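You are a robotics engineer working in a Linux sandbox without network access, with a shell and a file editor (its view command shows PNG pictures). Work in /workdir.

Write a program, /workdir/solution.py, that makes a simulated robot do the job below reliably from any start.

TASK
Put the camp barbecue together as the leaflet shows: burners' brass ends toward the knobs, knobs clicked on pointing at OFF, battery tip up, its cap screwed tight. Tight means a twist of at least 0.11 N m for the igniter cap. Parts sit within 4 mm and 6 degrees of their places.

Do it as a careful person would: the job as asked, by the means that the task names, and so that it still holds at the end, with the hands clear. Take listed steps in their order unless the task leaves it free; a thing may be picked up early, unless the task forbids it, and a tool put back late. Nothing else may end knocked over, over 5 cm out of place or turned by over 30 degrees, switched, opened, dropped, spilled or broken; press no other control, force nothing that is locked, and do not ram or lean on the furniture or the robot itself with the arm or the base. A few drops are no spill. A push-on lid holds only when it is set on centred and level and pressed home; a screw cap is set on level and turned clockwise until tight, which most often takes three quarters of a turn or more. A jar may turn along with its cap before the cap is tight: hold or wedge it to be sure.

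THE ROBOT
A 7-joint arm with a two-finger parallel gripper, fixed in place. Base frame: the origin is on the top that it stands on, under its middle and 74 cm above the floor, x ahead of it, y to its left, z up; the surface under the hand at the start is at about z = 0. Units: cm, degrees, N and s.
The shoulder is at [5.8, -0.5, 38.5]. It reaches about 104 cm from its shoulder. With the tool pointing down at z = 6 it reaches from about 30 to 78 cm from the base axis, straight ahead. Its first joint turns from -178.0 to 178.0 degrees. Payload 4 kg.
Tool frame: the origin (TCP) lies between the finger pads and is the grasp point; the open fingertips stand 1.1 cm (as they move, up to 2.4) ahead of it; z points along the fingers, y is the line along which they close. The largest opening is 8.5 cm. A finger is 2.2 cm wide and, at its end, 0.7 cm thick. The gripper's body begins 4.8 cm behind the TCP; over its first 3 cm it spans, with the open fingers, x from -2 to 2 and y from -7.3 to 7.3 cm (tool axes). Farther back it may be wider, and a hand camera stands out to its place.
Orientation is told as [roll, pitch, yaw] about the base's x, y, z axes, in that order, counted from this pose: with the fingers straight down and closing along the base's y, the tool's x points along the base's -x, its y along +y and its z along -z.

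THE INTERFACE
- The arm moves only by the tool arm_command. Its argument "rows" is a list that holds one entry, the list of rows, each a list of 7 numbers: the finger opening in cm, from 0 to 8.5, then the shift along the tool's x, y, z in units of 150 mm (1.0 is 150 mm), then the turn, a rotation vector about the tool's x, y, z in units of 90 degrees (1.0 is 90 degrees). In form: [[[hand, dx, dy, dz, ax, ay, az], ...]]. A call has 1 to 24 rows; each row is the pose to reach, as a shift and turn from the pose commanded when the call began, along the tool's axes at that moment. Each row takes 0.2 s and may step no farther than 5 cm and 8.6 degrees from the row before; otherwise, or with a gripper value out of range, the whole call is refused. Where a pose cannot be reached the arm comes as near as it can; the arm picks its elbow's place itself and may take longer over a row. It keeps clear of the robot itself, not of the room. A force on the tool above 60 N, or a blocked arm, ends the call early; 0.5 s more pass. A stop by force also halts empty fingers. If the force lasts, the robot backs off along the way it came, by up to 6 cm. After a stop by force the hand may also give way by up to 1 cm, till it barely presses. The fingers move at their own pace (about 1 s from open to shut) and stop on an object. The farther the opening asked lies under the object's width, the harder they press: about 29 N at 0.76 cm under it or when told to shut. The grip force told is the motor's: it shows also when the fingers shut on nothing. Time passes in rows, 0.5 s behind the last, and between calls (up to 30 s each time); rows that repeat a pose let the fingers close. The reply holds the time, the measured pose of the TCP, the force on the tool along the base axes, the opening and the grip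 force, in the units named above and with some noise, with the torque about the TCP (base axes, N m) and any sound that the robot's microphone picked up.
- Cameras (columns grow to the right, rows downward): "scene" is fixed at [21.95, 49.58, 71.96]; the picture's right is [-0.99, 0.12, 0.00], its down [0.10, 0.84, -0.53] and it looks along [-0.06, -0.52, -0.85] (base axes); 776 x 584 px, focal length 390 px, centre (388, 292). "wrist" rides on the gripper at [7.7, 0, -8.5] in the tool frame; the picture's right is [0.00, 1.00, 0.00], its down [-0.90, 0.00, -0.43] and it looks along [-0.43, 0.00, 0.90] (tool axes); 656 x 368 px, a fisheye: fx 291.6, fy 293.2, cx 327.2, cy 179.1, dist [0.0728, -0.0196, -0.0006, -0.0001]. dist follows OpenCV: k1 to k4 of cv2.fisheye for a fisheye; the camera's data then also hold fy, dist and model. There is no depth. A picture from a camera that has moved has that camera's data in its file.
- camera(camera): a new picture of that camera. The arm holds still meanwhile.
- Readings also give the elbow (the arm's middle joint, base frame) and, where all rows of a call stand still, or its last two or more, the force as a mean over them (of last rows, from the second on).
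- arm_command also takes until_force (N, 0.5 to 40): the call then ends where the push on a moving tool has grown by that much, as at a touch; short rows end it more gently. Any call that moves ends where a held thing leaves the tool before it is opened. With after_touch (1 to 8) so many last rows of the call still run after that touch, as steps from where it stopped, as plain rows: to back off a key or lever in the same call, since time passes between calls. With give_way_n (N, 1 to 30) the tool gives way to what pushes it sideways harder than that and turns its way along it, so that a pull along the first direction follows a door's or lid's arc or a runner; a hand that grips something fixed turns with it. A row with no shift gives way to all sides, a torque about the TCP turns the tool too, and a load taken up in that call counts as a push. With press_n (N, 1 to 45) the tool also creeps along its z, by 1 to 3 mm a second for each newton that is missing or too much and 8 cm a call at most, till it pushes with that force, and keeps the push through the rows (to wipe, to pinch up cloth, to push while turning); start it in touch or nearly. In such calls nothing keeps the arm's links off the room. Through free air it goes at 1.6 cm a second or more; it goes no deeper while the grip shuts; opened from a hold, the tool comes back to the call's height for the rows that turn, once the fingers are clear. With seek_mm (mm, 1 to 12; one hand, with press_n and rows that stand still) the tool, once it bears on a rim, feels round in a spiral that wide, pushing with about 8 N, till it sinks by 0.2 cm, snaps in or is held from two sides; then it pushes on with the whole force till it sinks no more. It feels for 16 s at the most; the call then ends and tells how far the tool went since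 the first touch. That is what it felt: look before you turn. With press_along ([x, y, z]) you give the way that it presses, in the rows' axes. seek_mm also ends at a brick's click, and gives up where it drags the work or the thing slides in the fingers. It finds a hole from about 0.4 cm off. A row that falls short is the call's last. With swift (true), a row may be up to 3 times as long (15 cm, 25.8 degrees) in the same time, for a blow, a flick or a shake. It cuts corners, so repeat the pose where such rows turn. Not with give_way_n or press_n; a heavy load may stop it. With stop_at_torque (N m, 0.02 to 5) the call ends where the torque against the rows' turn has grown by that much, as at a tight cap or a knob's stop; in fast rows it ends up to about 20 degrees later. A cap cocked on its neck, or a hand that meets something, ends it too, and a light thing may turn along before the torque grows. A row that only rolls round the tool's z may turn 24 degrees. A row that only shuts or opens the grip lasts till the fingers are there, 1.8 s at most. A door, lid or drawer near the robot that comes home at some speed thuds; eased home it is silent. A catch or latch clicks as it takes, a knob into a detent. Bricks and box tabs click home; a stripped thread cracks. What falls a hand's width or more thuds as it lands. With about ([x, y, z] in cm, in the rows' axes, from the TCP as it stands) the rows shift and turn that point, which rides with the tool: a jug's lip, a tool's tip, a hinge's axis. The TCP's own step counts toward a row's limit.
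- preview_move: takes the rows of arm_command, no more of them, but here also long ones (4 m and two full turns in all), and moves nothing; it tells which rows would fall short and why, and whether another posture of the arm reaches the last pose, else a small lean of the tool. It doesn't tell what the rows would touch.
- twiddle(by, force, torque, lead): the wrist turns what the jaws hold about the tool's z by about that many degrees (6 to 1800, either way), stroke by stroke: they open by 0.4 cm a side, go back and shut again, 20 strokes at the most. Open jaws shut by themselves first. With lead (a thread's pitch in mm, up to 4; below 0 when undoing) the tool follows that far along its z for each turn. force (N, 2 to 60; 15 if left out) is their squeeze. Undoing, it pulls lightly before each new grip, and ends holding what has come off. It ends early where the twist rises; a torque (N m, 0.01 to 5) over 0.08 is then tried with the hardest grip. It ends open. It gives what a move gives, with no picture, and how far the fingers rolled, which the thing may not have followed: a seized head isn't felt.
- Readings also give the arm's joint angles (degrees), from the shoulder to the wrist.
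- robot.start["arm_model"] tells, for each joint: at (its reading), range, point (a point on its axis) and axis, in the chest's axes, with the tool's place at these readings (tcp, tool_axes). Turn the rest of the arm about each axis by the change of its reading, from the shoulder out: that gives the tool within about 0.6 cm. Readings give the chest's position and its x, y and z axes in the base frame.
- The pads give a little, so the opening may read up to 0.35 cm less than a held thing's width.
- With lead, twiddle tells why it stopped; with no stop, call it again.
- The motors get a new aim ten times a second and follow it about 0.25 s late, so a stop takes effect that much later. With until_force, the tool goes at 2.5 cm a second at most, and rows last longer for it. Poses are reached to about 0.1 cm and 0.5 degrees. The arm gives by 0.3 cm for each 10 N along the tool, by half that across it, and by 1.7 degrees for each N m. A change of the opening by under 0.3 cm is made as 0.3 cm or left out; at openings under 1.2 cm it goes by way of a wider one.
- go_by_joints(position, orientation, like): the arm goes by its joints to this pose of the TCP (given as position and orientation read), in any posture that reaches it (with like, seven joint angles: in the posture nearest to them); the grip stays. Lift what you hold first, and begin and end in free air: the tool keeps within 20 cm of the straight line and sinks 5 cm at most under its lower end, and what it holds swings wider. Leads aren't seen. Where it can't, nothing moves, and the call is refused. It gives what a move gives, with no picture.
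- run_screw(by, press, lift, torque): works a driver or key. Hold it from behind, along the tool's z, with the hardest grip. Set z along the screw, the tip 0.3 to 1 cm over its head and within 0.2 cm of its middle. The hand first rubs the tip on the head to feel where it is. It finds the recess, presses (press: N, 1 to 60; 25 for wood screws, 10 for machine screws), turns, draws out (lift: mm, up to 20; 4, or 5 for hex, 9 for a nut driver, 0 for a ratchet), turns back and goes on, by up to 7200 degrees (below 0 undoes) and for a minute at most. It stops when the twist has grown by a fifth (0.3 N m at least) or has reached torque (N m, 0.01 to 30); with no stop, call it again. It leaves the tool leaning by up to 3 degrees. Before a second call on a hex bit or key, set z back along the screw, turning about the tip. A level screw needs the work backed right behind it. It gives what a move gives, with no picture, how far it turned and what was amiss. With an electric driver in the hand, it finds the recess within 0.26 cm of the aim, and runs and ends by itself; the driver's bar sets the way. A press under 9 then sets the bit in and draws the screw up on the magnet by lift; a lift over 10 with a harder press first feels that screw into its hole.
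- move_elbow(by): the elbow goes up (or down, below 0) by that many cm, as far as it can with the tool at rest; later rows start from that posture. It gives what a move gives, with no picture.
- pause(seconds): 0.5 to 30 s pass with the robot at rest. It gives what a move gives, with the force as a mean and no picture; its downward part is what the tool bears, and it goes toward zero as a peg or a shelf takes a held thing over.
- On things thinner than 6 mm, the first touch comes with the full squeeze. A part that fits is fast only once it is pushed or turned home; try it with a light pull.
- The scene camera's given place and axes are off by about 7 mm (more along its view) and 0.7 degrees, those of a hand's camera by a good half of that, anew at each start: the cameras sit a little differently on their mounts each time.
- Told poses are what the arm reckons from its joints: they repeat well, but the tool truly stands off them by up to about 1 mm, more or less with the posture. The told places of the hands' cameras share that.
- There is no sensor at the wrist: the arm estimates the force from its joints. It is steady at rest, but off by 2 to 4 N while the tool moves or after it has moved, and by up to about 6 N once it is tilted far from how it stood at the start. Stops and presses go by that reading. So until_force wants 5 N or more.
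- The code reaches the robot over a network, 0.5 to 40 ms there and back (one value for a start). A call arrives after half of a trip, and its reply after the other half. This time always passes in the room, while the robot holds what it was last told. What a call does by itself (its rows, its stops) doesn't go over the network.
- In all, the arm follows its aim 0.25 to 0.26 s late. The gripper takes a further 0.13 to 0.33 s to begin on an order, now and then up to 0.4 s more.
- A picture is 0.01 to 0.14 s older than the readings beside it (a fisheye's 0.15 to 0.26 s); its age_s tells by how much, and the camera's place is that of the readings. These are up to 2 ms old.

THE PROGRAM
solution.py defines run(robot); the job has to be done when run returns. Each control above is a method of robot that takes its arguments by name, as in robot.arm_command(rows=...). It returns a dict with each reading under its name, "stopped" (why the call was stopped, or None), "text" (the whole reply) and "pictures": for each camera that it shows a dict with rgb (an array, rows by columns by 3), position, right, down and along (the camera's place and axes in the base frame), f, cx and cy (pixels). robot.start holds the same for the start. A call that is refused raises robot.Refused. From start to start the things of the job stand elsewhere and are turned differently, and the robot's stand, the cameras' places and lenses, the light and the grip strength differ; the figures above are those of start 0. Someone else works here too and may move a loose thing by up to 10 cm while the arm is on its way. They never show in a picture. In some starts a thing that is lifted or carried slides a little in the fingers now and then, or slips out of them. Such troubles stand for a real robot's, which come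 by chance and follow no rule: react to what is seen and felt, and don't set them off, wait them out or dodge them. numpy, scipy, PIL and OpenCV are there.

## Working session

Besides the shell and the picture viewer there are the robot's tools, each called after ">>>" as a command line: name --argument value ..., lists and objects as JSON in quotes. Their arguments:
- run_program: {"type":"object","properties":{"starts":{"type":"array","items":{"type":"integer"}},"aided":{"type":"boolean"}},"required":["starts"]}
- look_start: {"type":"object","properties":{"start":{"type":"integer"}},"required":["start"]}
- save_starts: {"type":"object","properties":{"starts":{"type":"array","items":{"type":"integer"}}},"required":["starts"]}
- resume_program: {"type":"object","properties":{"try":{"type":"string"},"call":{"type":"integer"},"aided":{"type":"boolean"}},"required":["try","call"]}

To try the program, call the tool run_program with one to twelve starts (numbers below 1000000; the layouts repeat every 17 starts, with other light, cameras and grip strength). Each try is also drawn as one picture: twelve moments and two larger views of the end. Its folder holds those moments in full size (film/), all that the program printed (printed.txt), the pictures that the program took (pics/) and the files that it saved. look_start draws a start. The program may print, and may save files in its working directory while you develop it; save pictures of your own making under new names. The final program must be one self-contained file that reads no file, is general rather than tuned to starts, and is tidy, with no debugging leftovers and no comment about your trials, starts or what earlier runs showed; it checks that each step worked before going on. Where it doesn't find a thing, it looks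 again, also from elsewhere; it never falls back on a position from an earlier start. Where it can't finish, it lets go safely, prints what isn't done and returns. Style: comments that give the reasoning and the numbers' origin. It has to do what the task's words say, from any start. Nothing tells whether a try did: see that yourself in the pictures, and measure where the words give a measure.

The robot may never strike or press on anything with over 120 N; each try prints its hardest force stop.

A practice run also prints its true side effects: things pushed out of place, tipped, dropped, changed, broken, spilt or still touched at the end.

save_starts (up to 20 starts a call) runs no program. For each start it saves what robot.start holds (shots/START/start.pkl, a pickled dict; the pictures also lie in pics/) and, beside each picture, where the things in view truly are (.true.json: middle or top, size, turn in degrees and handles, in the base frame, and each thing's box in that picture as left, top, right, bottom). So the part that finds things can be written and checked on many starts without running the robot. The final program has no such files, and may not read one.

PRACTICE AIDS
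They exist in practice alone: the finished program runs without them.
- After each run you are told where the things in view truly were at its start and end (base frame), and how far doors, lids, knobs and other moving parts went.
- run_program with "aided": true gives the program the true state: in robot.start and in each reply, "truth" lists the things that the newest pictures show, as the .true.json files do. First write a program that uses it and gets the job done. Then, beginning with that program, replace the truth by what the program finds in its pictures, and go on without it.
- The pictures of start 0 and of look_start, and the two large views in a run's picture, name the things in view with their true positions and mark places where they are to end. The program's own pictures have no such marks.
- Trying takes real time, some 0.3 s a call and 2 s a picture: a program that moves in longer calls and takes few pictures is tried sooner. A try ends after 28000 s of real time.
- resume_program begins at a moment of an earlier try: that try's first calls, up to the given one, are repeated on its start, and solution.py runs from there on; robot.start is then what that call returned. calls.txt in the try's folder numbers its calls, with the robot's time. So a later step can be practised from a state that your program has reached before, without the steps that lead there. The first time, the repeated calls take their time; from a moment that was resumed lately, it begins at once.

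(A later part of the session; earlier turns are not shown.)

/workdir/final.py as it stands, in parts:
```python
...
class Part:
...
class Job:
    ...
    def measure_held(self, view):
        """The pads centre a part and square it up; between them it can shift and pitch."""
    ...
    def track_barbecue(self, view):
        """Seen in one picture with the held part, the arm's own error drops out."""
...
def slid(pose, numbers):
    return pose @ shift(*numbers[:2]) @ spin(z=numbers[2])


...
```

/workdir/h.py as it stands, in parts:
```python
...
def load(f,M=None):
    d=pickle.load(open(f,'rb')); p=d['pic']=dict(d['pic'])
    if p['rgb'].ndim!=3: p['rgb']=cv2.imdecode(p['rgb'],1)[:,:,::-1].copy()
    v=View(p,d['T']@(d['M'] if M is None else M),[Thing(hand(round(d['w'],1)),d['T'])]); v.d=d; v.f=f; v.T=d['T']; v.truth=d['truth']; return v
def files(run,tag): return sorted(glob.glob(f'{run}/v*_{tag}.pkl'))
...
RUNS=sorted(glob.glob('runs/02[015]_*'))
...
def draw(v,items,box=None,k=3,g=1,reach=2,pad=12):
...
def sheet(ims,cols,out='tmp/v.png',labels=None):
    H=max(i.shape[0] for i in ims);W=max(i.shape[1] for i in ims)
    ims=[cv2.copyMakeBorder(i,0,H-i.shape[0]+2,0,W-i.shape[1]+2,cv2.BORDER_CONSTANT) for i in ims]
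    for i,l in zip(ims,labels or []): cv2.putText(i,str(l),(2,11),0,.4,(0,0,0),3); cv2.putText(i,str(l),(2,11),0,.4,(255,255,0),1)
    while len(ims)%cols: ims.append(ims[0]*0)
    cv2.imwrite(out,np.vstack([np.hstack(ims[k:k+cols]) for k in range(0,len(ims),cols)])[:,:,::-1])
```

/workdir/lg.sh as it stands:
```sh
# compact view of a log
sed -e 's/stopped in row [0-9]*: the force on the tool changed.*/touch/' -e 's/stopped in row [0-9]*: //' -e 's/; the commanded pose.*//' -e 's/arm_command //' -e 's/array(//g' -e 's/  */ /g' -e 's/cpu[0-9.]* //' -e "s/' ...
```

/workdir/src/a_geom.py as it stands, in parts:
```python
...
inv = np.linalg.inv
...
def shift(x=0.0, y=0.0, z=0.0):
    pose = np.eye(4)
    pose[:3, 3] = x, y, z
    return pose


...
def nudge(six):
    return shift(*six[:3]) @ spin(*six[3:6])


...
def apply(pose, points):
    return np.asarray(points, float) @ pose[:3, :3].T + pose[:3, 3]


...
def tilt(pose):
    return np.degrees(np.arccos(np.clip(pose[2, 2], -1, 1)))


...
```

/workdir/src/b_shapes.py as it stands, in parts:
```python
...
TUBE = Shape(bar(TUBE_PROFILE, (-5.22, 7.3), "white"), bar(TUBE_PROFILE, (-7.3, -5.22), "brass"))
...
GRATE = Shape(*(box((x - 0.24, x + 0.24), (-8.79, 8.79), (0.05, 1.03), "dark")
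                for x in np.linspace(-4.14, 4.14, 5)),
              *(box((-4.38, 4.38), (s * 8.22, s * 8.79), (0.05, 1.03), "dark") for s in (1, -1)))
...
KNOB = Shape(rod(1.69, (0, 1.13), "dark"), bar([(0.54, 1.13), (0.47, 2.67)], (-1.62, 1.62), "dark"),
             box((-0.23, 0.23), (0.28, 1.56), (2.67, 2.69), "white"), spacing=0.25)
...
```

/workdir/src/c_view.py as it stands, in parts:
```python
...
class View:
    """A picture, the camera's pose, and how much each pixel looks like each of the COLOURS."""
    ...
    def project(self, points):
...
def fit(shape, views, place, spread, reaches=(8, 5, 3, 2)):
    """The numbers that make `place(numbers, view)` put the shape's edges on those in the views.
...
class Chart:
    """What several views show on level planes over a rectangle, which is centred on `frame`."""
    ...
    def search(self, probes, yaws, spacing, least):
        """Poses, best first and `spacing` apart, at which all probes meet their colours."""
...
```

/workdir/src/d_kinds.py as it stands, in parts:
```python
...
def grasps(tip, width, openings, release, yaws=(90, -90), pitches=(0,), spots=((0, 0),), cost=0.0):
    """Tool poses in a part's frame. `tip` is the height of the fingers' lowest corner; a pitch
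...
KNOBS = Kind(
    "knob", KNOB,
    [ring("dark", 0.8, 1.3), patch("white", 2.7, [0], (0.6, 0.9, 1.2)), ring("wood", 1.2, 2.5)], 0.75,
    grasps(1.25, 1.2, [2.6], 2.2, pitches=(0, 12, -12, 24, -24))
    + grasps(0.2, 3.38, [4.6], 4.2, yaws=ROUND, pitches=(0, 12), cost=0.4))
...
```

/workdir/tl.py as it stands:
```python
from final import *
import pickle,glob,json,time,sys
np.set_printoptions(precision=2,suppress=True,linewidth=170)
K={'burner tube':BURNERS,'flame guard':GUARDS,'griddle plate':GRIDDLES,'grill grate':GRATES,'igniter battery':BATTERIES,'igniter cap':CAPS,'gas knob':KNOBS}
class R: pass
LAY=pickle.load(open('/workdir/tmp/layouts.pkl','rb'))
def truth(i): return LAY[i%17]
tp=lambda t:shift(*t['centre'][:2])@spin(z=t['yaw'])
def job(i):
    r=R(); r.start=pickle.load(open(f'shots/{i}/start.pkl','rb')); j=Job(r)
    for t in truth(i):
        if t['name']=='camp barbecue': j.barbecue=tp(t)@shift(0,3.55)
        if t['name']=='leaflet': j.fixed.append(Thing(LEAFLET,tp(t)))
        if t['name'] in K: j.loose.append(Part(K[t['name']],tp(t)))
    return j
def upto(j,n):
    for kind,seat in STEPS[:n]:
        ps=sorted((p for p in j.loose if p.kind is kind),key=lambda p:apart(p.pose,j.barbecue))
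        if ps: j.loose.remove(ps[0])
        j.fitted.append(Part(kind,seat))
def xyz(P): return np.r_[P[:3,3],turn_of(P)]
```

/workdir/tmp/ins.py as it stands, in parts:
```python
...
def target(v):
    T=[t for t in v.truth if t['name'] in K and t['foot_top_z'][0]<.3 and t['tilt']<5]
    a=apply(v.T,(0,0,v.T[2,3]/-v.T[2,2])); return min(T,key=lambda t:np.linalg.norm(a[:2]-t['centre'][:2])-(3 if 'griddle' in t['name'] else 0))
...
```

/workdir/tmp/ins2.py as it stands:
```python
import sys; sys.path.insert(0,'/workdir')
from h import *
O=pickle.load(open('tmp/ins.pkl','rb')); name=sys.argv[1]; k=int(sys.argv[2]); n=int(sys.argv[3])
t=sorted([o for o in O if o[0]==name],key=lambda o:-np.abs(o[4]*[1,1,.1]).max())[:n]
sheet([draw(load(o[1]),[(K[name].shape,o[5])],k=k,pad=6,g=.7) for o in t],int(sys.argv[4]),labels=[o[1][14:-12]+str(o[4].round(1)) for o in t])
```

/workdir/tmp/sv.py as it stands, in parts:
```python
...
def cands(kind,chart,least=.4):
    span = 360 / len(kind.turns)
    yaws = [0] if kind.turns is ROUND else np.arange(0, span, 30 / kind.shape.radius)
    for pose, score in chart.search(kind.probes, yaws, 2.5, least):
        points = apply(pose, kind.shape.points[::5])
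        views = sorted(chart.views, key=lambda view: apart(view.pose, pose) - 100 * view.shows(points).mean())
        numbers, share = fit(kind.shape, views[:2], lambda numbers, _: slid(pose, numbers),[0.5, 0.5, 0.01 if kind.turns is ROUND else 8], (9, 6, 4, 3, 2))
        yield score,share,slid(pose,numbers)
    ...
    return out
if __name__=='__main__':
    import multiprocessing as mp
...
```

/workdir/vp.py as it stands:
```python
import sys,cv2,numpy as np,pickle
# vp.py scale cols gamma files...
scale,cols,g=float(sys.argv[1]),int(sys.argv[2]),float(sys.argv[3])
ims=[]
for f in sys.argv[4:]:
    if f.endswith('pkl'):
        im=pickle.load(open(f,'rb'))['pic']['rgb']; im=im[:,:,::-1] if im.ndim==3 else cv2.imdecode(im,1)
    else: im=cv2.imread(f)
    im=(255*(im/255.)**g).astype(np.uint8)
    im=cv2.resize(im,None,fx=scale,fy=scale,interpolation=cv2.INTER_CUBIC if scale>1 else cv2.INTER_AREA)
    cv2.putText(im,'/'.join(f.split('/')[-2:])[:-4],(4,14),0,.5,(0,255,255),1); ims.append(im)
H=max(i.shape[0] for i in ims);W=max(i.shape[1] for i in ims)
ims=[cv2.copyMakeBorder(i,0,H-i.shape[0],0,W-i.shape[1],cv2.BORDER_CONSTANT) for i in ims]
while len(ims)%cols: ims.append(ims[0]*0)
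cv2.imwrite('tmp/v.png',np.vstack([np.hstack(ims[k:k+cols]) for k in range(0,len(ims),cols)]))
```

```bash
cd /workdir; python tmp/ins2.py 'gas knob' 6 5 5; cp tmp/v.png tmp/v1.png; sed -i 's/pad=6/pad=12/' tmp/ins2.py; python tmp/ins2.py 'burner tube' 4 7 7; python -c "
import cv2,numpy as np
a,b=cv2.imread('tmp/v1.png'),cv2.imread('tmp/v.png'); W=max(a.shape[1],b.shape[1])
cv2.imwrite('tmp/v.png',np.vstack([cv2.copyMakeBorder(i,0,0,0,W-i.shape[1],0) for i in (a,b)]))"
```

```text
(no output)
```

View /workdir/tmp/v.png

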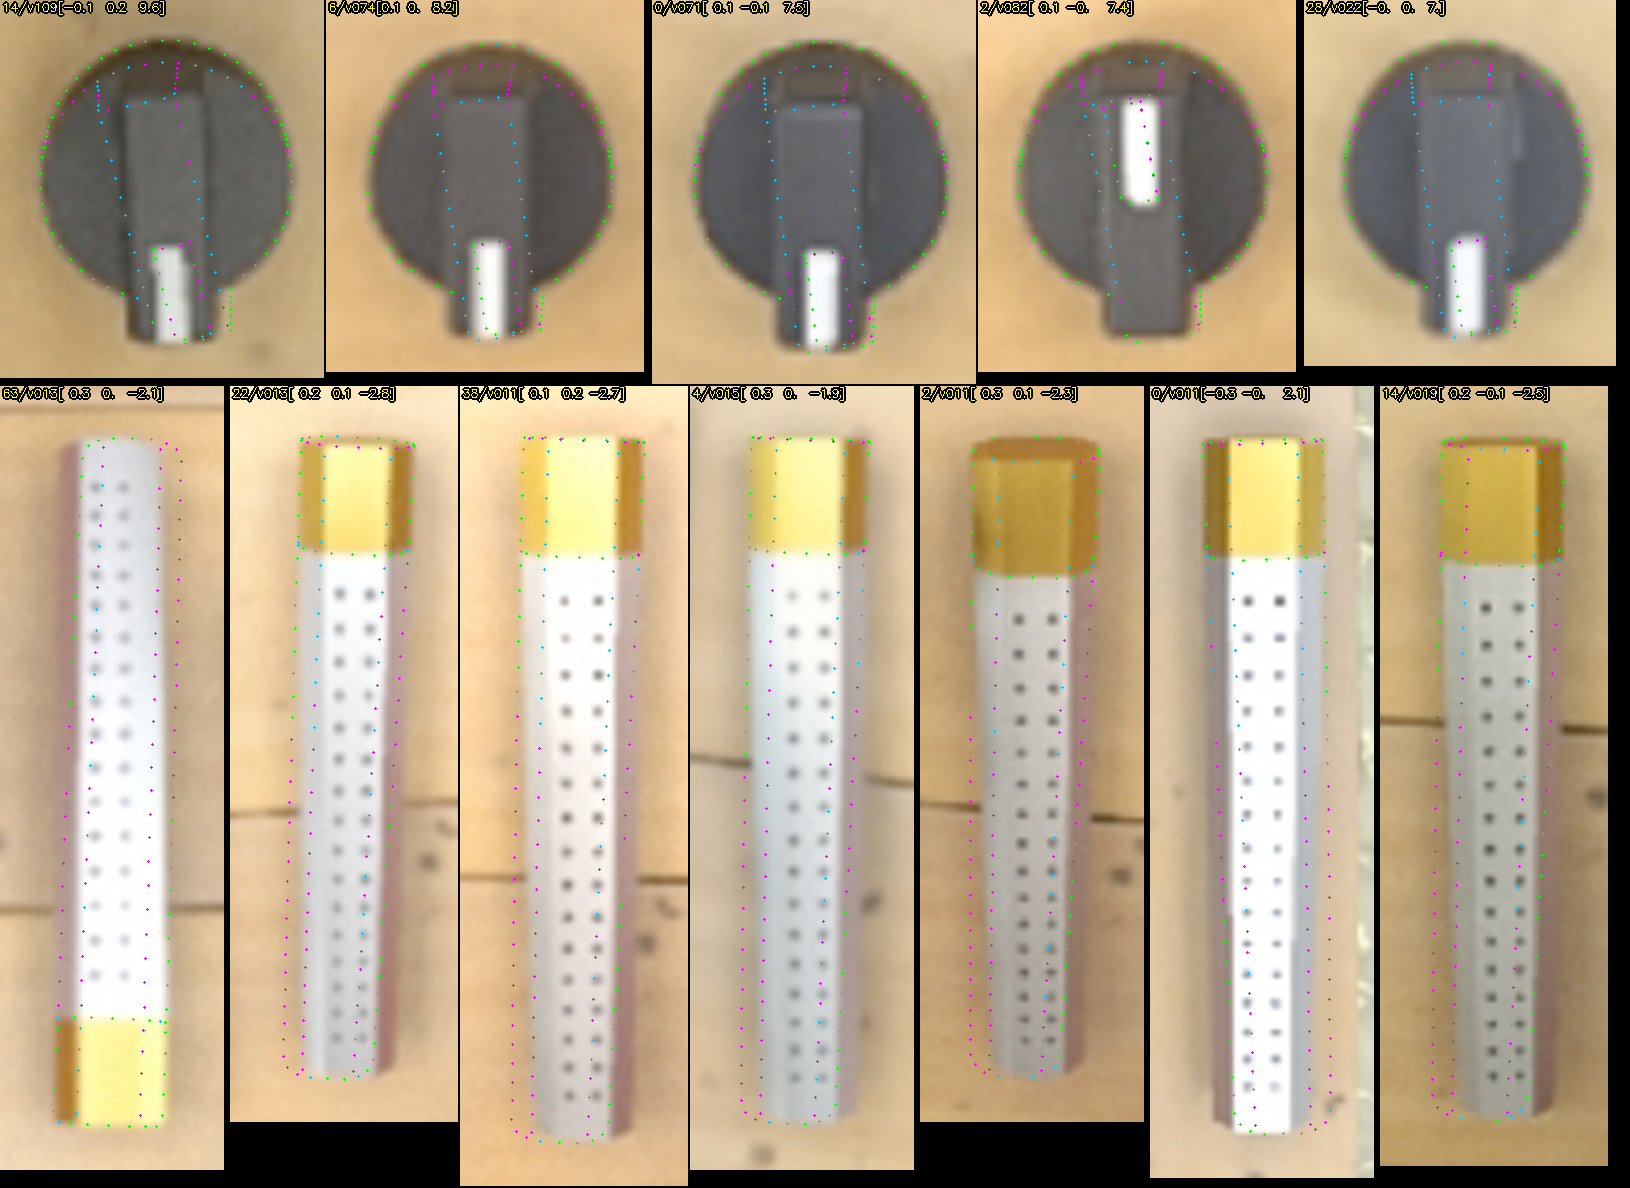

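```bash
cd /workdir; cat > tmp/k.py <<'E'
import sys; sys.path.insert(0,'/workdir'); sys.path.insert(0,'/workdir/tmp')
from h import *
from ins import target
for f in ('runs/020_start6/v074_inspect.pkl','runs/021_start14/v109_inspect.pkl','runs/025_start28/v022_inspect.pkl'):
  v=load(f); P0=tp(target(v))
  for y0 in (-15,-8,0,8,15):
    P=slid(P0,[0,0,y0]); print(y0,*[ (fit(KNOB,[v],lambda n,_:slid(P,n),[.5,.5,8],(9,6,4,3,2)[:k])[0][2]+y0).round(1) for k in range(1,6)])
  ch=Chart([v],P0,(4.7,4.7),.2); print([(xyz(inv(P0)@p)[[0,1,5]],s) for p,s in ch.search(KNOBS.probes,np.arange(0,360,30/KNOB.radius),2.5,.3)[:1]],[(xyz(inv(P0)@p)[[0,1,5]],s) for p,s in ch.search(KNOBS.probes,np.arange(0,360,3),2.5,.3)[:1]])
E
python tmp/k.py
```

```text
-15 -3.5 -1.7 -2.7 -3.2 -4.3
-8 -1.6 -1.0 -1.5 -2.5 -2.8
0 0.4 -0.1 -0.2 -0.2 -0.6
8 2.6 2.3 1.6 2.4 3.8
15 4.5 3.2 4.1 4.6 5.8
[(array([ 0.3 , -0.1 , 17.58]), np.float32(0.9755009))] [(array([ 0.3,  0.1, 24. ]), np.float32(0.9898017))]
-15 -5.5 -2.1 -2.9 -3.7 -5.6
-8 -3.7 -1.5 -2.1 -2.4 -3.3
0 -0.7 -0.8 -0.9 -1.1 -1.3
8 2.8 1.2 1.4 2.4 3.6
15 5.8 2.3 2.9 4.3 5.6
[(array([-0.1, -0.1,  0. ]), np.float32(0.969539))] [(array([ 0.3,  0.1, 24. ]), np.float32(0.97936034))]
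-15 -4.3 -3.5 -4.2 -5.2 -6.0
-8 -2.6 -1.6 -1.8 -2.4 -4.0
0 -0.2 0.1 0.4 0.6 0.6
8 2.0 1.6 2.2 2.7 4.0
15 3.7 3.1 3.6 4.3 5.8
[(array([-0.1 , -0.1 , -8.31]), np.float32(0.97108316))] [(array([ -0.3,   0.1, -24. ]), np.float32(0.9995961))]
```

```bash
cd /workdir; sed -i 's/\[0.5, 0.5, 0.01 if kind.turns is ROUND else 8\]/[1, 1, 0.01 if kind.turns is ROUND else 40]/' tmp/sv.py;  export OMP_NUM_THREADS=1 OPENBLAS_NUM_THREADS=1; python tmp/ins.py | grep -A2 -E '^(gas|burner)'; python tmp/sv.py | grep -E '^(gas|burner)'
cat > tmp/held.py <<'E'
import sys; sys.path.insert(0,'/workdir'); sys.path.insert(0,'/workdir/tmp')
from h import *
KN={k.name:(n,k) for n,k in K.items()}
def one(run):
    out=[]; j=job(0)
    for f in files(run,'lower'):
        v=load(f); name,kind=KN[v.d['held'][0]]; j.arm.pose=v.T; j.held=Part(kind,v.d['held'][1]); j.barbecue=v.d['B']
        ts=[t for t in v.truth if t['name']==name]; bs=[t for t in v.truth if 'barb' in t['name']]
        if not ts or not bs: continue
        t=min(ts,key=lambda t:np.linalg.norm(t['centre']-(v.T@j.held.pose)[:3,3])); 
        if t['foot_top_z'][0]<11: continue
        Bt=tp(bs[0])@shift(0,3.55); lo,hi=kind.shape.bounds; c=(lo+hi)/2
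        e0=apply(inv(j.barbecue)@v.T@j.held.pose,c)-apply(inv(Bt),t['centre'])
        q=j.measure_held(v)
        try: B=j.track_barbecue(v)
        except Setback: B=j.barbecue
        e=apply(inv(B)@v.T@j.held.pose,c)-apply(inv(Bt),t['centre'])
        out.append((name,f,q,e,e0,tilt(v.T@j.held.pose),t['tilt']))
    return out
if __name__=='__main__':
    import multiprocessing as mp
    O=sum(mp.Pool(2).map(one,sys.argv[1:] or sorted(glob.glob('runs/021_*'))),[]); nm=lambda o:o[1][14:].replace('_lower.pkl','')
    for name in K:
        t=[o for o in O if o[0]==name]
        if not t: continue
        E=np.array([o[3] for o in t]); print(name,len(t),'mean',E.mean(0),'std',E.std(0),'before',np.std([o[4] for o in t],0),'share',np.percentile([o[2] for o in t],[0,50]))
        print('   worst ',*['%s:%s %.1f/%d'%(nm(o),o[3],o[5],o[6]) for o in sorted(t,key=lambda o:-np.abs(o[3]-np.median(E,0)).max())[:3]])
E
python tmp/held.py
```

```text
burner tube 60 mean [ 0.05  0.03 -0.7 ] std [0.12 0.05 1.06] max err [0.28 0.14 2.82]
   true low  1/v027:0.97/0.21 1/v023:0.96/0.23 33/v013:0.93/0.26 14/v019:0.94/0.25 47/v012:0.99/0.21 63/v012:1.00/0.22 38/v011:0.99/0.24
   worst  63/v013:[ 0.28  0.   -2.11] 2/v011:[ 0.27  0.06 -2.36] 4/v015:[ 0.26  0.03 -1.96] 0/v011:[-0.26 -0.04  2.15]
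--
gas knob 51 mean [0.   0.02 0.25] std [0.08 0.07 1.42] max err [0.37 0.24 3.57]
   true low  59/v021:0.97/0.49 47/v021:0.97/0.49 33/v022:0.97/0.50 56/v023:0.97/0.50 22/v023:0.97/0.51 5/v076:0.89/0.59 73/v022:0.97/0.51
   worst  59/v021:[ 0.37 -0.08  0.08] 59/v023:[-0.13  0.24  1.22] 59/v022:[-0.17  0.23  1.82] 2/v086:[-0.03  0.03 -3.57]
burner tube 60 max err [0.19 0.3  2.48]
gas knob 60 max err [ 0.23  0.3  10.03]
burner tube 17 mean [ 0.01 -0.01  0.06] std [0.05 0.05 0.04] before [0.05 0.05 0.03] share [0.22 0.27]
   worst  14/v013:[ 0.05 -0.13  0.12] 6.2/6 14/v021:[-0.05 -0.08  0.16] 6.0/6 13/v013:[-0.08  0.02  0.04] 6.1/6
flame guard 15 mean [-0.   -0.03  0.05] std [0.08 0.1  0.12] before [0.1  0.08 0.11] share [0.27 0.35]
   worst  5/v089:[-0.21 -0.33  0.47] 4.3/149 14/v025:[-0.03 -0.19  0.09] 0.1/0 2/v029:[ 0.16 -0.02 -0.02] 0.3/0
griddle plate 4 mean [ 0.06 -0.03 -0.09] std [0.03 0.06 0.05] before [0.02 0.08 0.08] share [0.5  0.52]
   worst  14/v085:[ 0.02 -0.13 -0.1 ] 0.4/2 4/v037:[ 0.09 -0.   -0.01] 0.4/1 2/v048:[ 0.07  0.03 -0.13] 0.5/1
grill grate 7 mean [ 0.01  0.04 -0.  ] std [0.05 0.16 0.06] before [0.05 0.18 0.15] share [0.27 0.39]
   worst  1/v059:[0.09 0.43 0.12] 0.4/1 4/v041:[-0.02 -0.1  -0.  ] 0.3/0 4/v051:[-0.06 -0.02 -0.02] 0.6/0
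igniter battery 2 mean [ 0.02  0.01 -0.18] std [0.08 0.06 0.05] before [0.09 0.04 0.  ] share [0.39 0.47]
   worst  14/v103:[ 0.1   0.06 -0.14] 0.2/1 2/v072:[-0.07 -0.05 -0.23] 0.2/1
igniter cap 2 mean [ 0.04 -0.04 -0.03] std [0.07 0.03 0.02] before [0.09 0.04 0.02] share [0.35 0.4 ]
   worst  14/v107:[ 0.11 -0.01 -0.01] 0.3/0 2/v076:[-0.02 -0.07 -0.05] 0.3/0
gas knob 9 mean [ 0.07 -0.03 -0.1 ] std [0.08 0.07 0.05] before [0.09 0.07 0.06] share [0.13 0.25]
   worst  2/v080:[-0.05  0.1  -0.06] 0.1/1 2/v088:[-0.04 -0.05 -0.15] 0.1/0 2/v084:[ 0.   -0.09 -0.18] 0.3/0
```

```bash
cd /workdir; cat > tmp/k.py <<'E'
import sys; sys.path.insert(0,'/workdir'); sys.path.insert(0,'/workdir/tmp')
from h import *
ims=[]
for f in ('runs/021_start1/v058_take.pkl','runs/021_start1/v059_lower.pkl'):
  v=load(f); H=v.d['held'][1]
  for x in (-.6,0,.6):
    n,q=fit(GRATE,[v],lambda n,_:v.T@nudge(n)@shift(x)@H,[0.5, 0.05, 0.5, 1, 3, 0.5],(14,8,5,3,2)); P=v.T@nudge(n)@shift(x)@H; print(f,x,n,q,xyz(P)[:3],[t['centre'] for t in v.truth if 'grate' in t['name']])
    if x==0: ims.append(draw(v,[(GRATE,P)],k=2,g=.7))
sheet(ims,2)
E
python tmp/k.py; grep -n -A12 'plan.*grate' runs/021_start1/log.txt | cut -c1-150 | head -40
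```

```text
runs/021_start1/v058_take.pkl -0.6 [-0.05 -0.    0.   -0.05  0.34 -0.05] 0.5499872 [ 75.   -17.18   3.51] [[70.4, -9.5, 0.6], [75.0, -17.2, 4.0]]
runs/021_start1/v058_take.pkl 0 [-0.27 -0.01 -0.07 -0.01 -0.48 -0.04] 0.48208874 [ 74.72 -17.39   3.58] [[70.4, -9.5, 0.6], [75.0, -17.2, 4.0]]
runs/021_start1/v058_take.pkl 0.6 [-0.73 -0.   -0.1  -0.03 -0.75 -0.05] 0.48829862 [ 74.62 -17.47   3.6 ] [[70.4, -9.5, 0.6], [75.0, -17.2, 4.0]]
runs/021_start1/v059_lower.pkl -0.6 [-0.02  0.    0.11 -0.11  1.48 -0.05] 0.3386507 [43.28 -9.1  12.85] [[70.4, -9.5, 0.6], [43.3, -9.1, 13.4]]
runs/021_start1/v059_lower.pkl 0 [-0.1   0.    0.01 -0.07  0.42 -0.05] 0.26934677 [42.93 -9.41 12.98] [[70.4, -9.5, 0.6], [43.3, -9.1, 13.4]]
runs/021_start1/v059_lower.pkl 0.6 [-0.04  0.   -0.01 -0.1   0.02 -0.08] 0.22087513 [42.46 -9.84 13.02] [[70.4, -9.5, 0.6], [43.3, -9.1, 13.4]]
125:  plan #343 t471 cpu0.0 ('grate', array([-27.3, -13.6, 174.7]), 'w4.64 at[0. 0.] yaw90 tilt0', array([  0. ,   0. ,   9.2,   0. ,   0. , 180. ]))
126-     fit recognise [0.08 0.26 0.1 ] 0.28
127-     fit recognise [ 0.01 -0.02  0.14] 0.49
128:  plan #347 t481 cpu0.0 ('grate', array([-27.2, -13. , 174.8]), 'w4.64 at[0. 0.] yaw90 tilt0', array([  0. ,   0. ,   9.2,   0. ,   0. , 180. ]))
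129-  descend #353 t489 cpu0.0 0.02 [-0.9, -1.1, 3.9]
130-     truth v58 grill grate [-0.63 -0.02  0.01] tilt 0
131-     fit measure_held [-0.03 -0.   -0.11  0.07 -1.17 -0.06] 0.48
132-  take #358 t493 cpu0.2 4.65 29.7
133-     truth v59 grill grate [-0.57 -0.01  0.38] tilt 1
134-     fit measure_held [ 0.    0.01  0.01  0.01  0.08 -0.03] 0.27
135-     fit track_barbecue [0.01 0.04 0.  ] 0.24
136-       366 arm_command {'until_force': 6} [46.62, -6.11, 11.85] 4.65  stopped in row 8: the force on the tool changed by as much as was asked; the
137-  descend #366 t505 cpu0.0 0.44 [0.4, 0.0, 0.2]
138-     truth v60 grill grate [  0.05  -0.6   -0.5  179.75] tilt 6
139-     fit check_seat [-0.05  0.46 -0.15  0.82 -0.24  0.07] 0.11
140-  install #372 t511 cpu0.9 ===== 8
```

View /workdir/tmp/v.png

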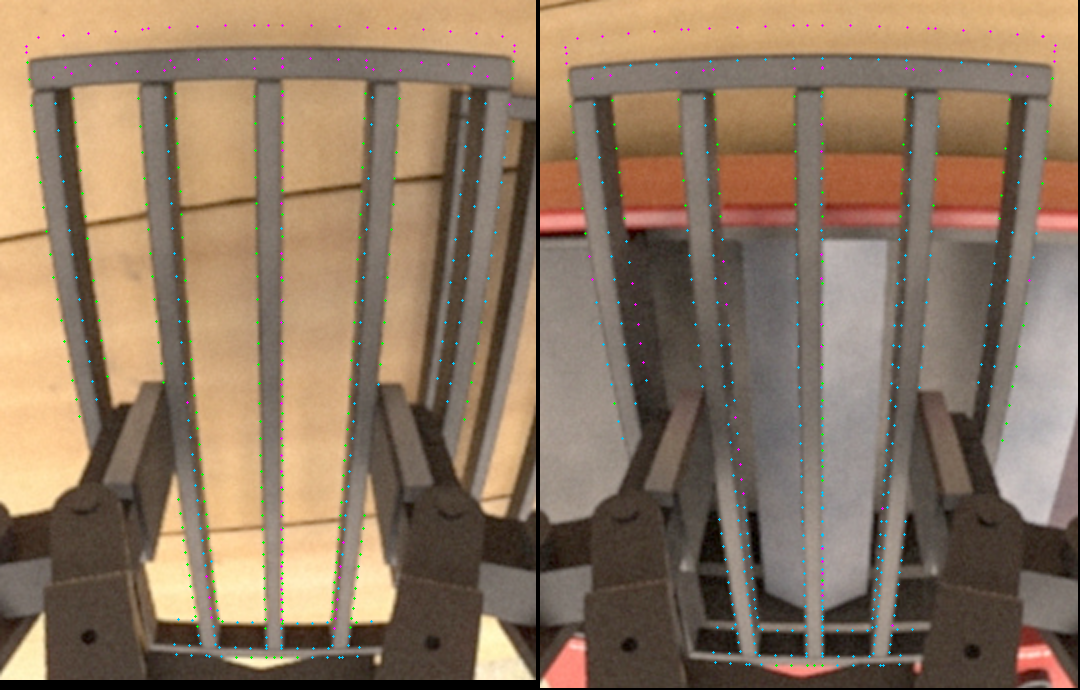

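```bash
cd /workdir; cat > tmp/held2.py <<'E'
import sys; sys.path.insert(0,'/workdir'); sys.path.insert(0,'/workdir/tmp')
from h import *
KN={k.name:(n,k) for n,k in K.items()}
def A(kind,v,H,reach,starts):
    sp=[0.5, 0.05, 0.5, 1, 3, 0.5]
    R=[(fit(kind.shape,[v],lambda n,_:v.T@nudge(n)@nudge(s)@H,sp,reach),s) for s in starts]
    (n,q),s=max(R,key=lambda r:r[0][1]); return nudge(n)@nudge(s)@H
Z=[0]*6
VAR={'14':((14,8,5,3,2),[Z]),'24':((24,14,8,5,3,2),[Z]),'32':((32,24,14,8,5,3,2),[Z]),'multi':((14,8,5,3,2),[[x,0,z,0,0,0] for x in (-.6,0,.6) for z in (0,.6)])}
def one(run):
    out=[]; rng=np.random.default_rng(1)
    for f in files(run,'lower')+files(run,'take'):
        v=load(f); name,kind=KN[v.d['held'][0]]; H=v.d['held'][1]
        if not kind.long or abs(v.d['w']-kind.grasps[0].width)>.4: continue
        H=A(kind,v,H,*VAR['multi']); lo,hi=kind.shape.bounds; c=(lo+hi)/2
        for k in range(3):
            H1=nudge(rng.uniform(-1,1,6)*[.9,0,.4,0,5,0]-[0,0,.3,0,0,0])@H
            out.append((name,f[-8:-4],[np.abs(apply(A(kind,v,H1,*a),c)-apply(H,c)).max() for a in VAR.values()]))
    return out
if __name__=='__main__':
    import multiprocessing as mp
    O=sum(mp.Pool(2).map(one,sorted(glob.glob('runs/021_*'))),[])
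    for name in list(K)[:4]:
      for w in ('take','ower'):
        E=np.array([o[2] for o in O if o[0]==name and o[1]==w]); print(name,w,len(E),(E>.15).sum(0),np.percentile(E,80,axis=0))
E
export OMP_NUM_THREADS=1 OPENBLAS_NUM_THREADS=1; time python tmp/held2.py
```

```text
burner tube take 51 [35 23 23 12] [0.62 0.34 0.25 0.16]
burner tube ower 51 [35 26 26 19] [0.48 0.36 0.33 0.25]
flame guard take 60 [21 10  1  3] [0.59 0.02 0.01 0.01]
flame guard ower 45 [26  4  3  3] [0.53 0.02 0.02 0.02]
griddle plate take 12 [3 0 0 0] [0.43 0.04 0.04 0.03]
griddle plate ower 12 [3 0 0 0] [0.29 0.04 0.04 0.03]
grill grate take 21 [7 0 0 0] [0.61 0.   0.   0.  ]
grill grate ower 21 [13  3  0  0] [0.66 0.01 0.01 0.  ]
real	0m26.879s
user	0m52.361s
sys	0m0.124s
```

```bash
cd /workdir; cat > tmp/k.py <<'E'
import sys; sys.path.insert(0,'/workdir'); sys.path.insert(0,'/workdir/tmp')
from h import *
ims=[];L=[]
for f in [f for r in ('021_start1','021_start2','021_start13','021_start14','021_start4') for f in files('runs/'+r,'lower')[:2]]:
    v=load(f); H=v.d['held'][1]
    if v.d['held'][0]!='burner': continue
    n,q=fit(TUBE,[v],lambda n,_:v.T@nudge(n)@H,[0.5, 0.05, 0.5, 1, 3, 0.5],(32,24,14,8,5,3,2)); P=v.T@nudge(n)@H; print(f,n,q)
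    ims.append(draw(v,[(TUBE,P)],box=(275,0,385,368),k=3,g=1)); L.append(f[14:-10])
sheet(ims[::2]+ims[1:2],6,labels=L[::2])
E
python tmp/k.py
```

```text
runs/021_start1/v025_lower.pkl [ 0.03  0.   -0.07 -0.02  0.32  0.06] 0.29465353
runs/021_start1/v029_lower.pkl [ 0.02 -0.   -0.06  0.    0.37  0.05] 0.28080747
runs/021_start2/v013_lower.pkl [ 0.03  0.01 -0.12 -0.13 -0.09 -0.01] 0.23511776
runs/021_start2/v017_lower.pkl [-0.01  0.   -0.   -0.02 -0.35 -0.  ] 0.3441244
runs/021_start13/v013_lower.pkl [ 0.   -0.   -0.03  0.01 -0.4  -0.07] 0.2596924
runs/021_start13/v017_lower.pkl [-0.   -0.   -0.04  0.05 -0.07  0.01] 0.29586908
runs/021_start14/v013_lower.pkl [-0.01  0.01 -0.1  -0.13 -0.44 -0.  ] 0.26065186
runs/021_start14/v017_lower.pkl [-0.01  0.01 -0.07 -0.1   0.18  0.08] 0.26590216
runs/021_start4/v013_lower.pkl [ 0.05  0.01 -0.13 -0.13 -0.43  0.  ] 0.22173272
runs/021_start4/v017_lower.pkl [ 0.01  0.   -0.07 -0.    0.16  0.05] 0.28089648
```

View /workdir/tmp/v.png

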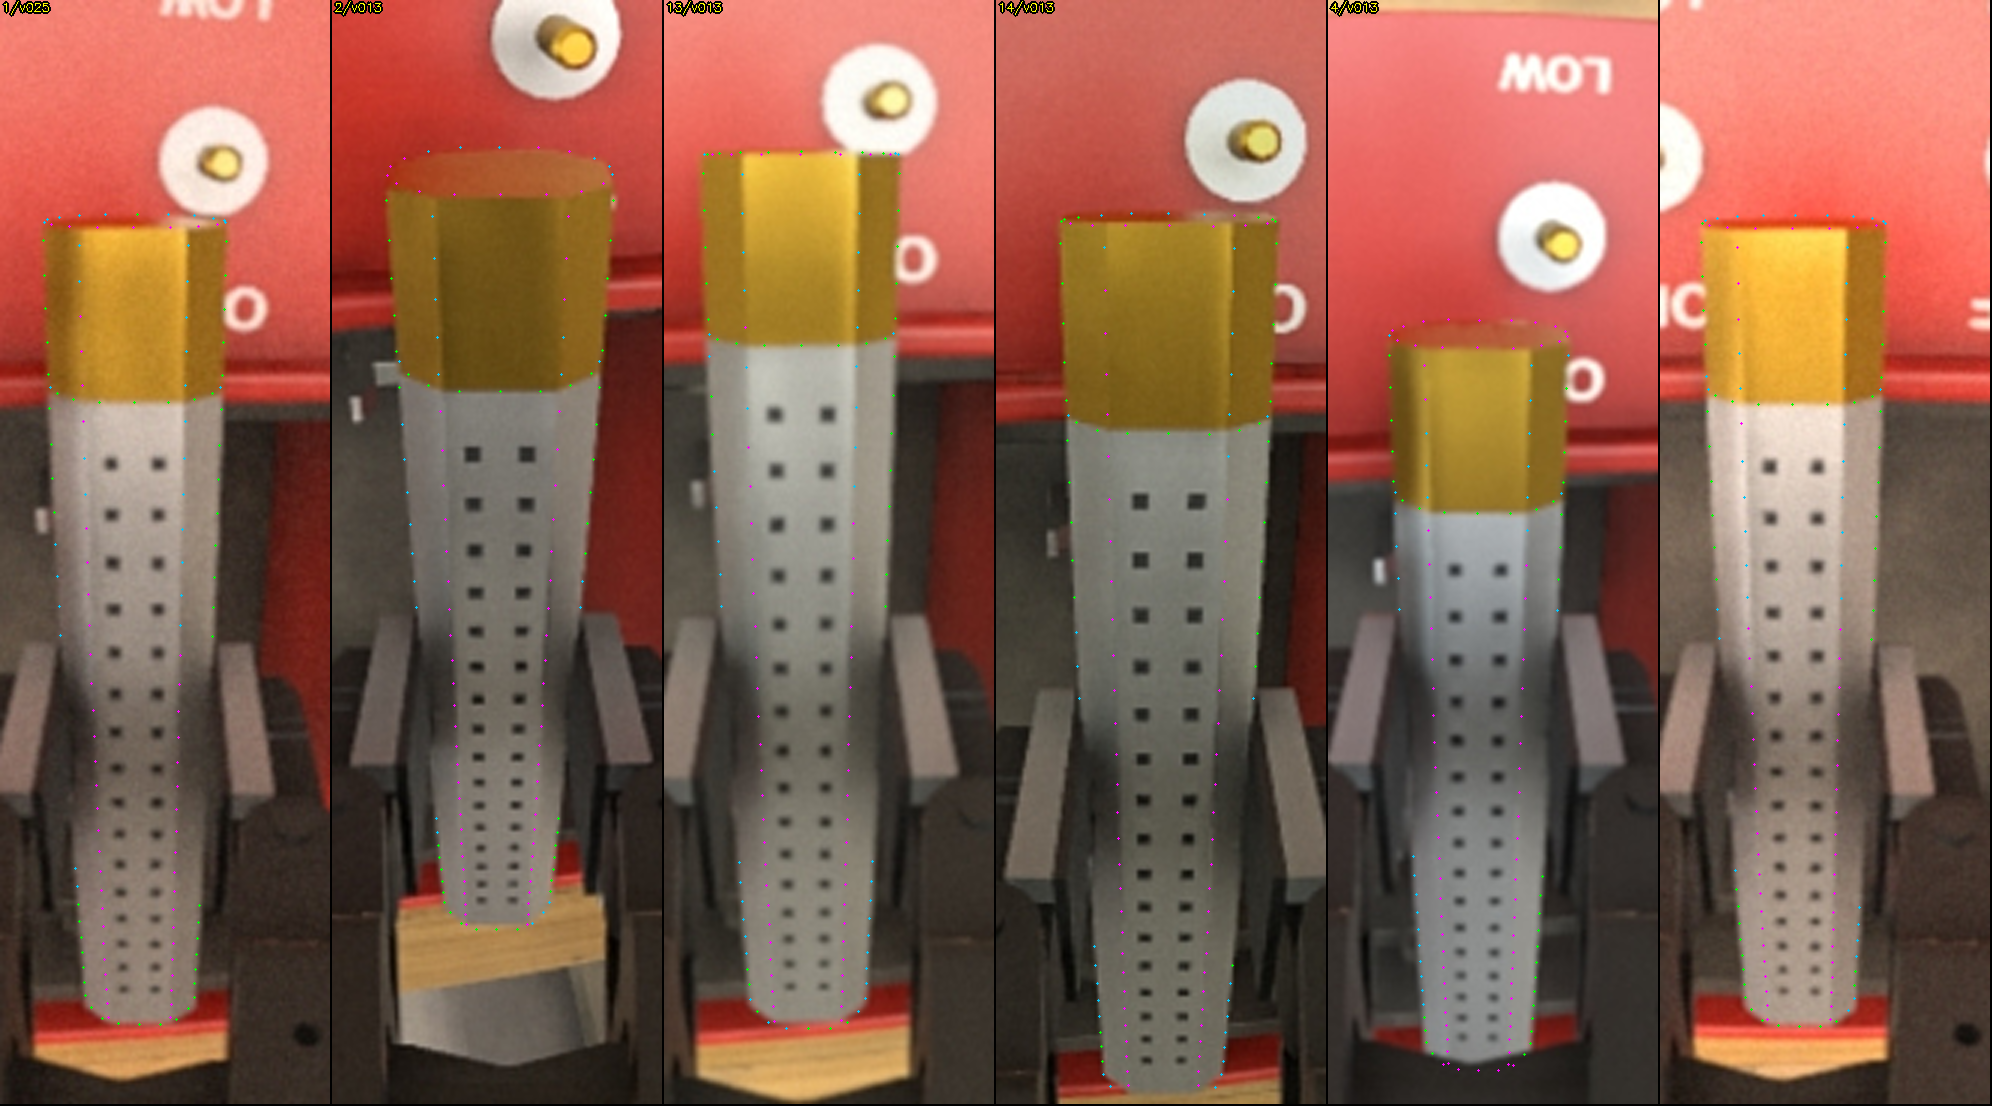

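```bash
cd /workdir; python - <<'E'
from h import *
for f in sorted(glob.glob('runs/025_start47/v*.pkl')):
    d=pickle.load(open(f,'rb')); print(f[-24:],d['T'][:3,3],[t['centre'][:2] for t in d['truth'] if 'barb' in t['name']])
E
sh lg.sh runs/021_start5 | grep -n -B8 -A3 -m1 'left the'; grep -l 'left the' runs/*/log.txt runs/*/printed.txt runs/*/calls.txt; cat runs/025_start47/printed.txt | head
```

```text
001_measure_barbecue.pkl [37.31 -6.7  30.  ] [[37.7, -6.3]]
002_measure_barbecue.pkl [40.47 -9.19 30.  ] [[37.7, -6.3]]
003_measure_barbecue.pkl [34.39 -2.36 23.94] [[37.7, -6.3]]
004_measure_barbecue.pkl [40.92 -3.22 19.99] [[37.7, -6.3]]
_start47/v005_survey.pkl [18.62 11.47 29.98] [[37.7, -6.3]]
_start47/v006_survey.pkl [13.57 42.65 29.99] [[37.7, -6.3]]
_start47/v007_survey.pkl [31.58 23.92 29.99] [[37.7, -6.3]]
_start47/v008_survey.pkl [49.54  5.07 29.99] [[37.7, -6.3]]
_start47/v009_survey.pkl [ 66.14 -12.24  30.  ] [[37.7, -6.3]]
_start47/v010_survey.pkl [ 78.59 -25.22  30.05] [[37.7, -6.3]]
start47/v011_inspect.pkl [31.82 21.71 14.65] [[37.7, -6.3]]
start47/v012_inspect.pkl [24.55 23.4  14.69] [[37.7, -6.3]]
start47/v013_inspect.pkl [38.46 30.25 14.64] [[37.7, -6.3]]
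start47/v014_inspect.pkl [ 9.15 30.8  14.35] [[37.7, -6.3]]
start47/v015_inspect.pkl [ 5.23 41.52 14.34] [[37.7, -6.3]]
start47/v016_inspect.pkl [18.26 25.84 14.35] [[37.7, -6.3]]
start47/v017_inspect.pkl [ 67.03 -16.94  14.89] [[37.7, -6.3]]
start47/v018_inspect.pkl [ 74.07 -21.36  14.32] [[37.7, -6.3]]
start47/v019_inspect.pkl [25.55 12.87 15.74] [[32.6, -12.8]]
start47/v020_inspect.pkl [45.95 13.23 15.26] [[32.6, -12.8]]
start47/v021_inspect.pkl [57.25  7.38 15.67] [[32.6, -12.8]]
start47/v022_inspect.pkl [53.56  2.73 15.7 ] [[32.6, -12.8]]
start47/v023_inspect.pkl [59.56 -0.17 15.65] [[32.6, -12.8]]
63- install #155 t217 ===== 4
64- plan #155 t217 ('flame guard', [ 61.3, -13.7, 26.1]), 'w4.4 at[0. 0.] yaw90 tilt0', [0. , 0. , 6.6, 0. , 0. , 0. ]))
65- fit recognise [ 0.18 -0.2 -0. ] 0.72
66- plan #159 t226 ('flame guard', [ 61.3, -13.7, 26.1]), 'w4.4 at[0. 0.] yaw90 tilt0', [0. , 0. , 6.6, 0. , 0. , 0. ]))
67- descend #167 t236 0.14 [0.8, 0.8, -1.6]
68- truth v28 flame guard [0.04 0.04 0.01] tilt 0
69- fit measure_held [-0.01 0.02 -0.02 -0.22 0.16 -0.06] 0.68
70- take #172 t241 4.41 25.1
71: 174 {} [42.4, 5.45, 16.39] 2.12 the held thing left the tool
72-!! SETBACK install 174 the held thing left the tool
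73- 175 {} [42.38, 5.42, 19.92] 0.0 thud, thud, thud 
74- 178 {uf: 6} [4.53, 45.44, 2.38] 0.0 touch
runs/021_start5/log.txt
runs/010_start4/printed.txt
runs/021_start5/printed.txt
```

```bash
cd /workdir; grep -B6 -A2 'left the' runs/010_start4/printed.txt | cut -c1-200; python vp.py .6 3 1 runs/025_start23/v019* runs/025_start28/v019* runs/025_start47/v019* runs/025_start53/v018* runs/025_start59/v019* runs/025_start9/v018* runs/021_start13/v00[678]* runs/025_start33/v0{09,10}* runs/025_start23/v009*
```

```text
goal [38.34  5.47  9.04]
    flame guard [ 37.55 -14.42   0.9 ] -45.0 152 [-1.0, 2.9]
    flame guard [-8.91 -0.06  7.7 ] 135.0 0 [6.6, 8.7]
    flame guard [ 0.   -0.06  7.7 ] -45.0 0 [6.6, 8.7]
down t216 p[75.5  -9.7   3.68] e[ 0.03 -0.03  0.03] er[ 0.14 -0.14 -0.1 ] F[0.3 0.5 0.2] M[-0.12 -0.08 -0.06] w1.84 g0.1 q[-9 78 -2 35  2 67 52]  
shut t217 p[75.49 -9.69  3.69] e[ 0.02 -0.02  0.04] er[ 0.14 -0.14 -0.1 ] F[0.1 0.7 0.2] M[-0.15 -0.01 -0.04] w0.35 g37.8 q[-9 78 -2 35  2 67 52]  
  stop t218 p[75.48 -9.7   9.75] e[ 0.01 -0.03  0.1 ] er[ 0.14 -0.28 -0.1 ] F[-0.4 -0.9 -0.4] M[ 0.08 -0.1  -0.04] w0.0 g30.9 q[-9 73 -2 36  2 71 52] stopped in row 3: the held thing left the tool; th
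lift t219 p[75.47 -9.7   9.72] e[-0.01  0.   -0.03] er[0.   0.14 0.  ] F[-0.6 -0.6 -0.7] M[-0.02 -0.22 -0.02] w0.0 g31.2 q[-9 73 -2 35  2 71 52]  
    griddle plate [-24.68 -15.83   1.1 ] 135.0 0 [0.0, 2.2]
```

View /workdir/tmp/v.png

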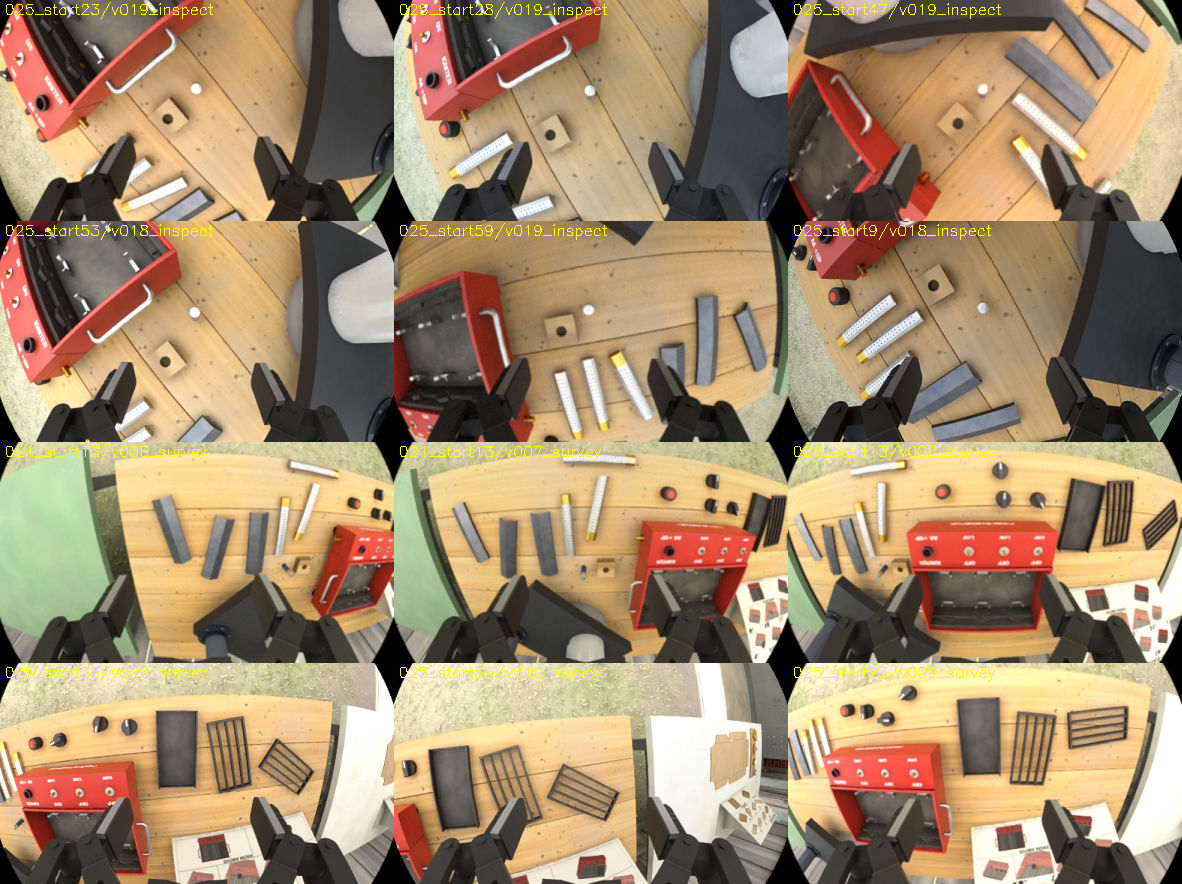

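```bash
cd /workdir; cat > tmp/leaf.py <<'E'
import sys; sys.path.insert(0,'/workdir')
from h import *
ims=[];L=[]
for i in range(17):
    lf=[tp(t) for t in truth(i) if t['name']=='leaflet'][0]
    xs,ts=np.meshgrid(np.arange(-21,21,.14),np.arange(29.5,0,-.14)); pts=apply(lf,np.stack([xs,-9.65+ts*12.95/29.5,ts*26.5/29.5],-1))
    R=[r for r in RUNS if int(r[14:])%17==i]
    if R: v=load(files(R[-1],'survey')[4]); 
    else:
        p=pickle.load(open(f'shots/{i}/start.pkl','rb'))['pictures']['scene']; C=np.eye(4); C[:3]=np.c_[p['right'],p['down'],p['along'],p['position']]; v=View(p,C)
    px=v.project(pts).astype(np.float32); ims.append(cv2.remap(v.picture['rgb'],px[...,0],px[...,1],cv2.INTER_CUBIC)); L.append(i)
sheet(ims,5,labels=L)
E
python tmp/leaf.py
```

```text
(no output)
```

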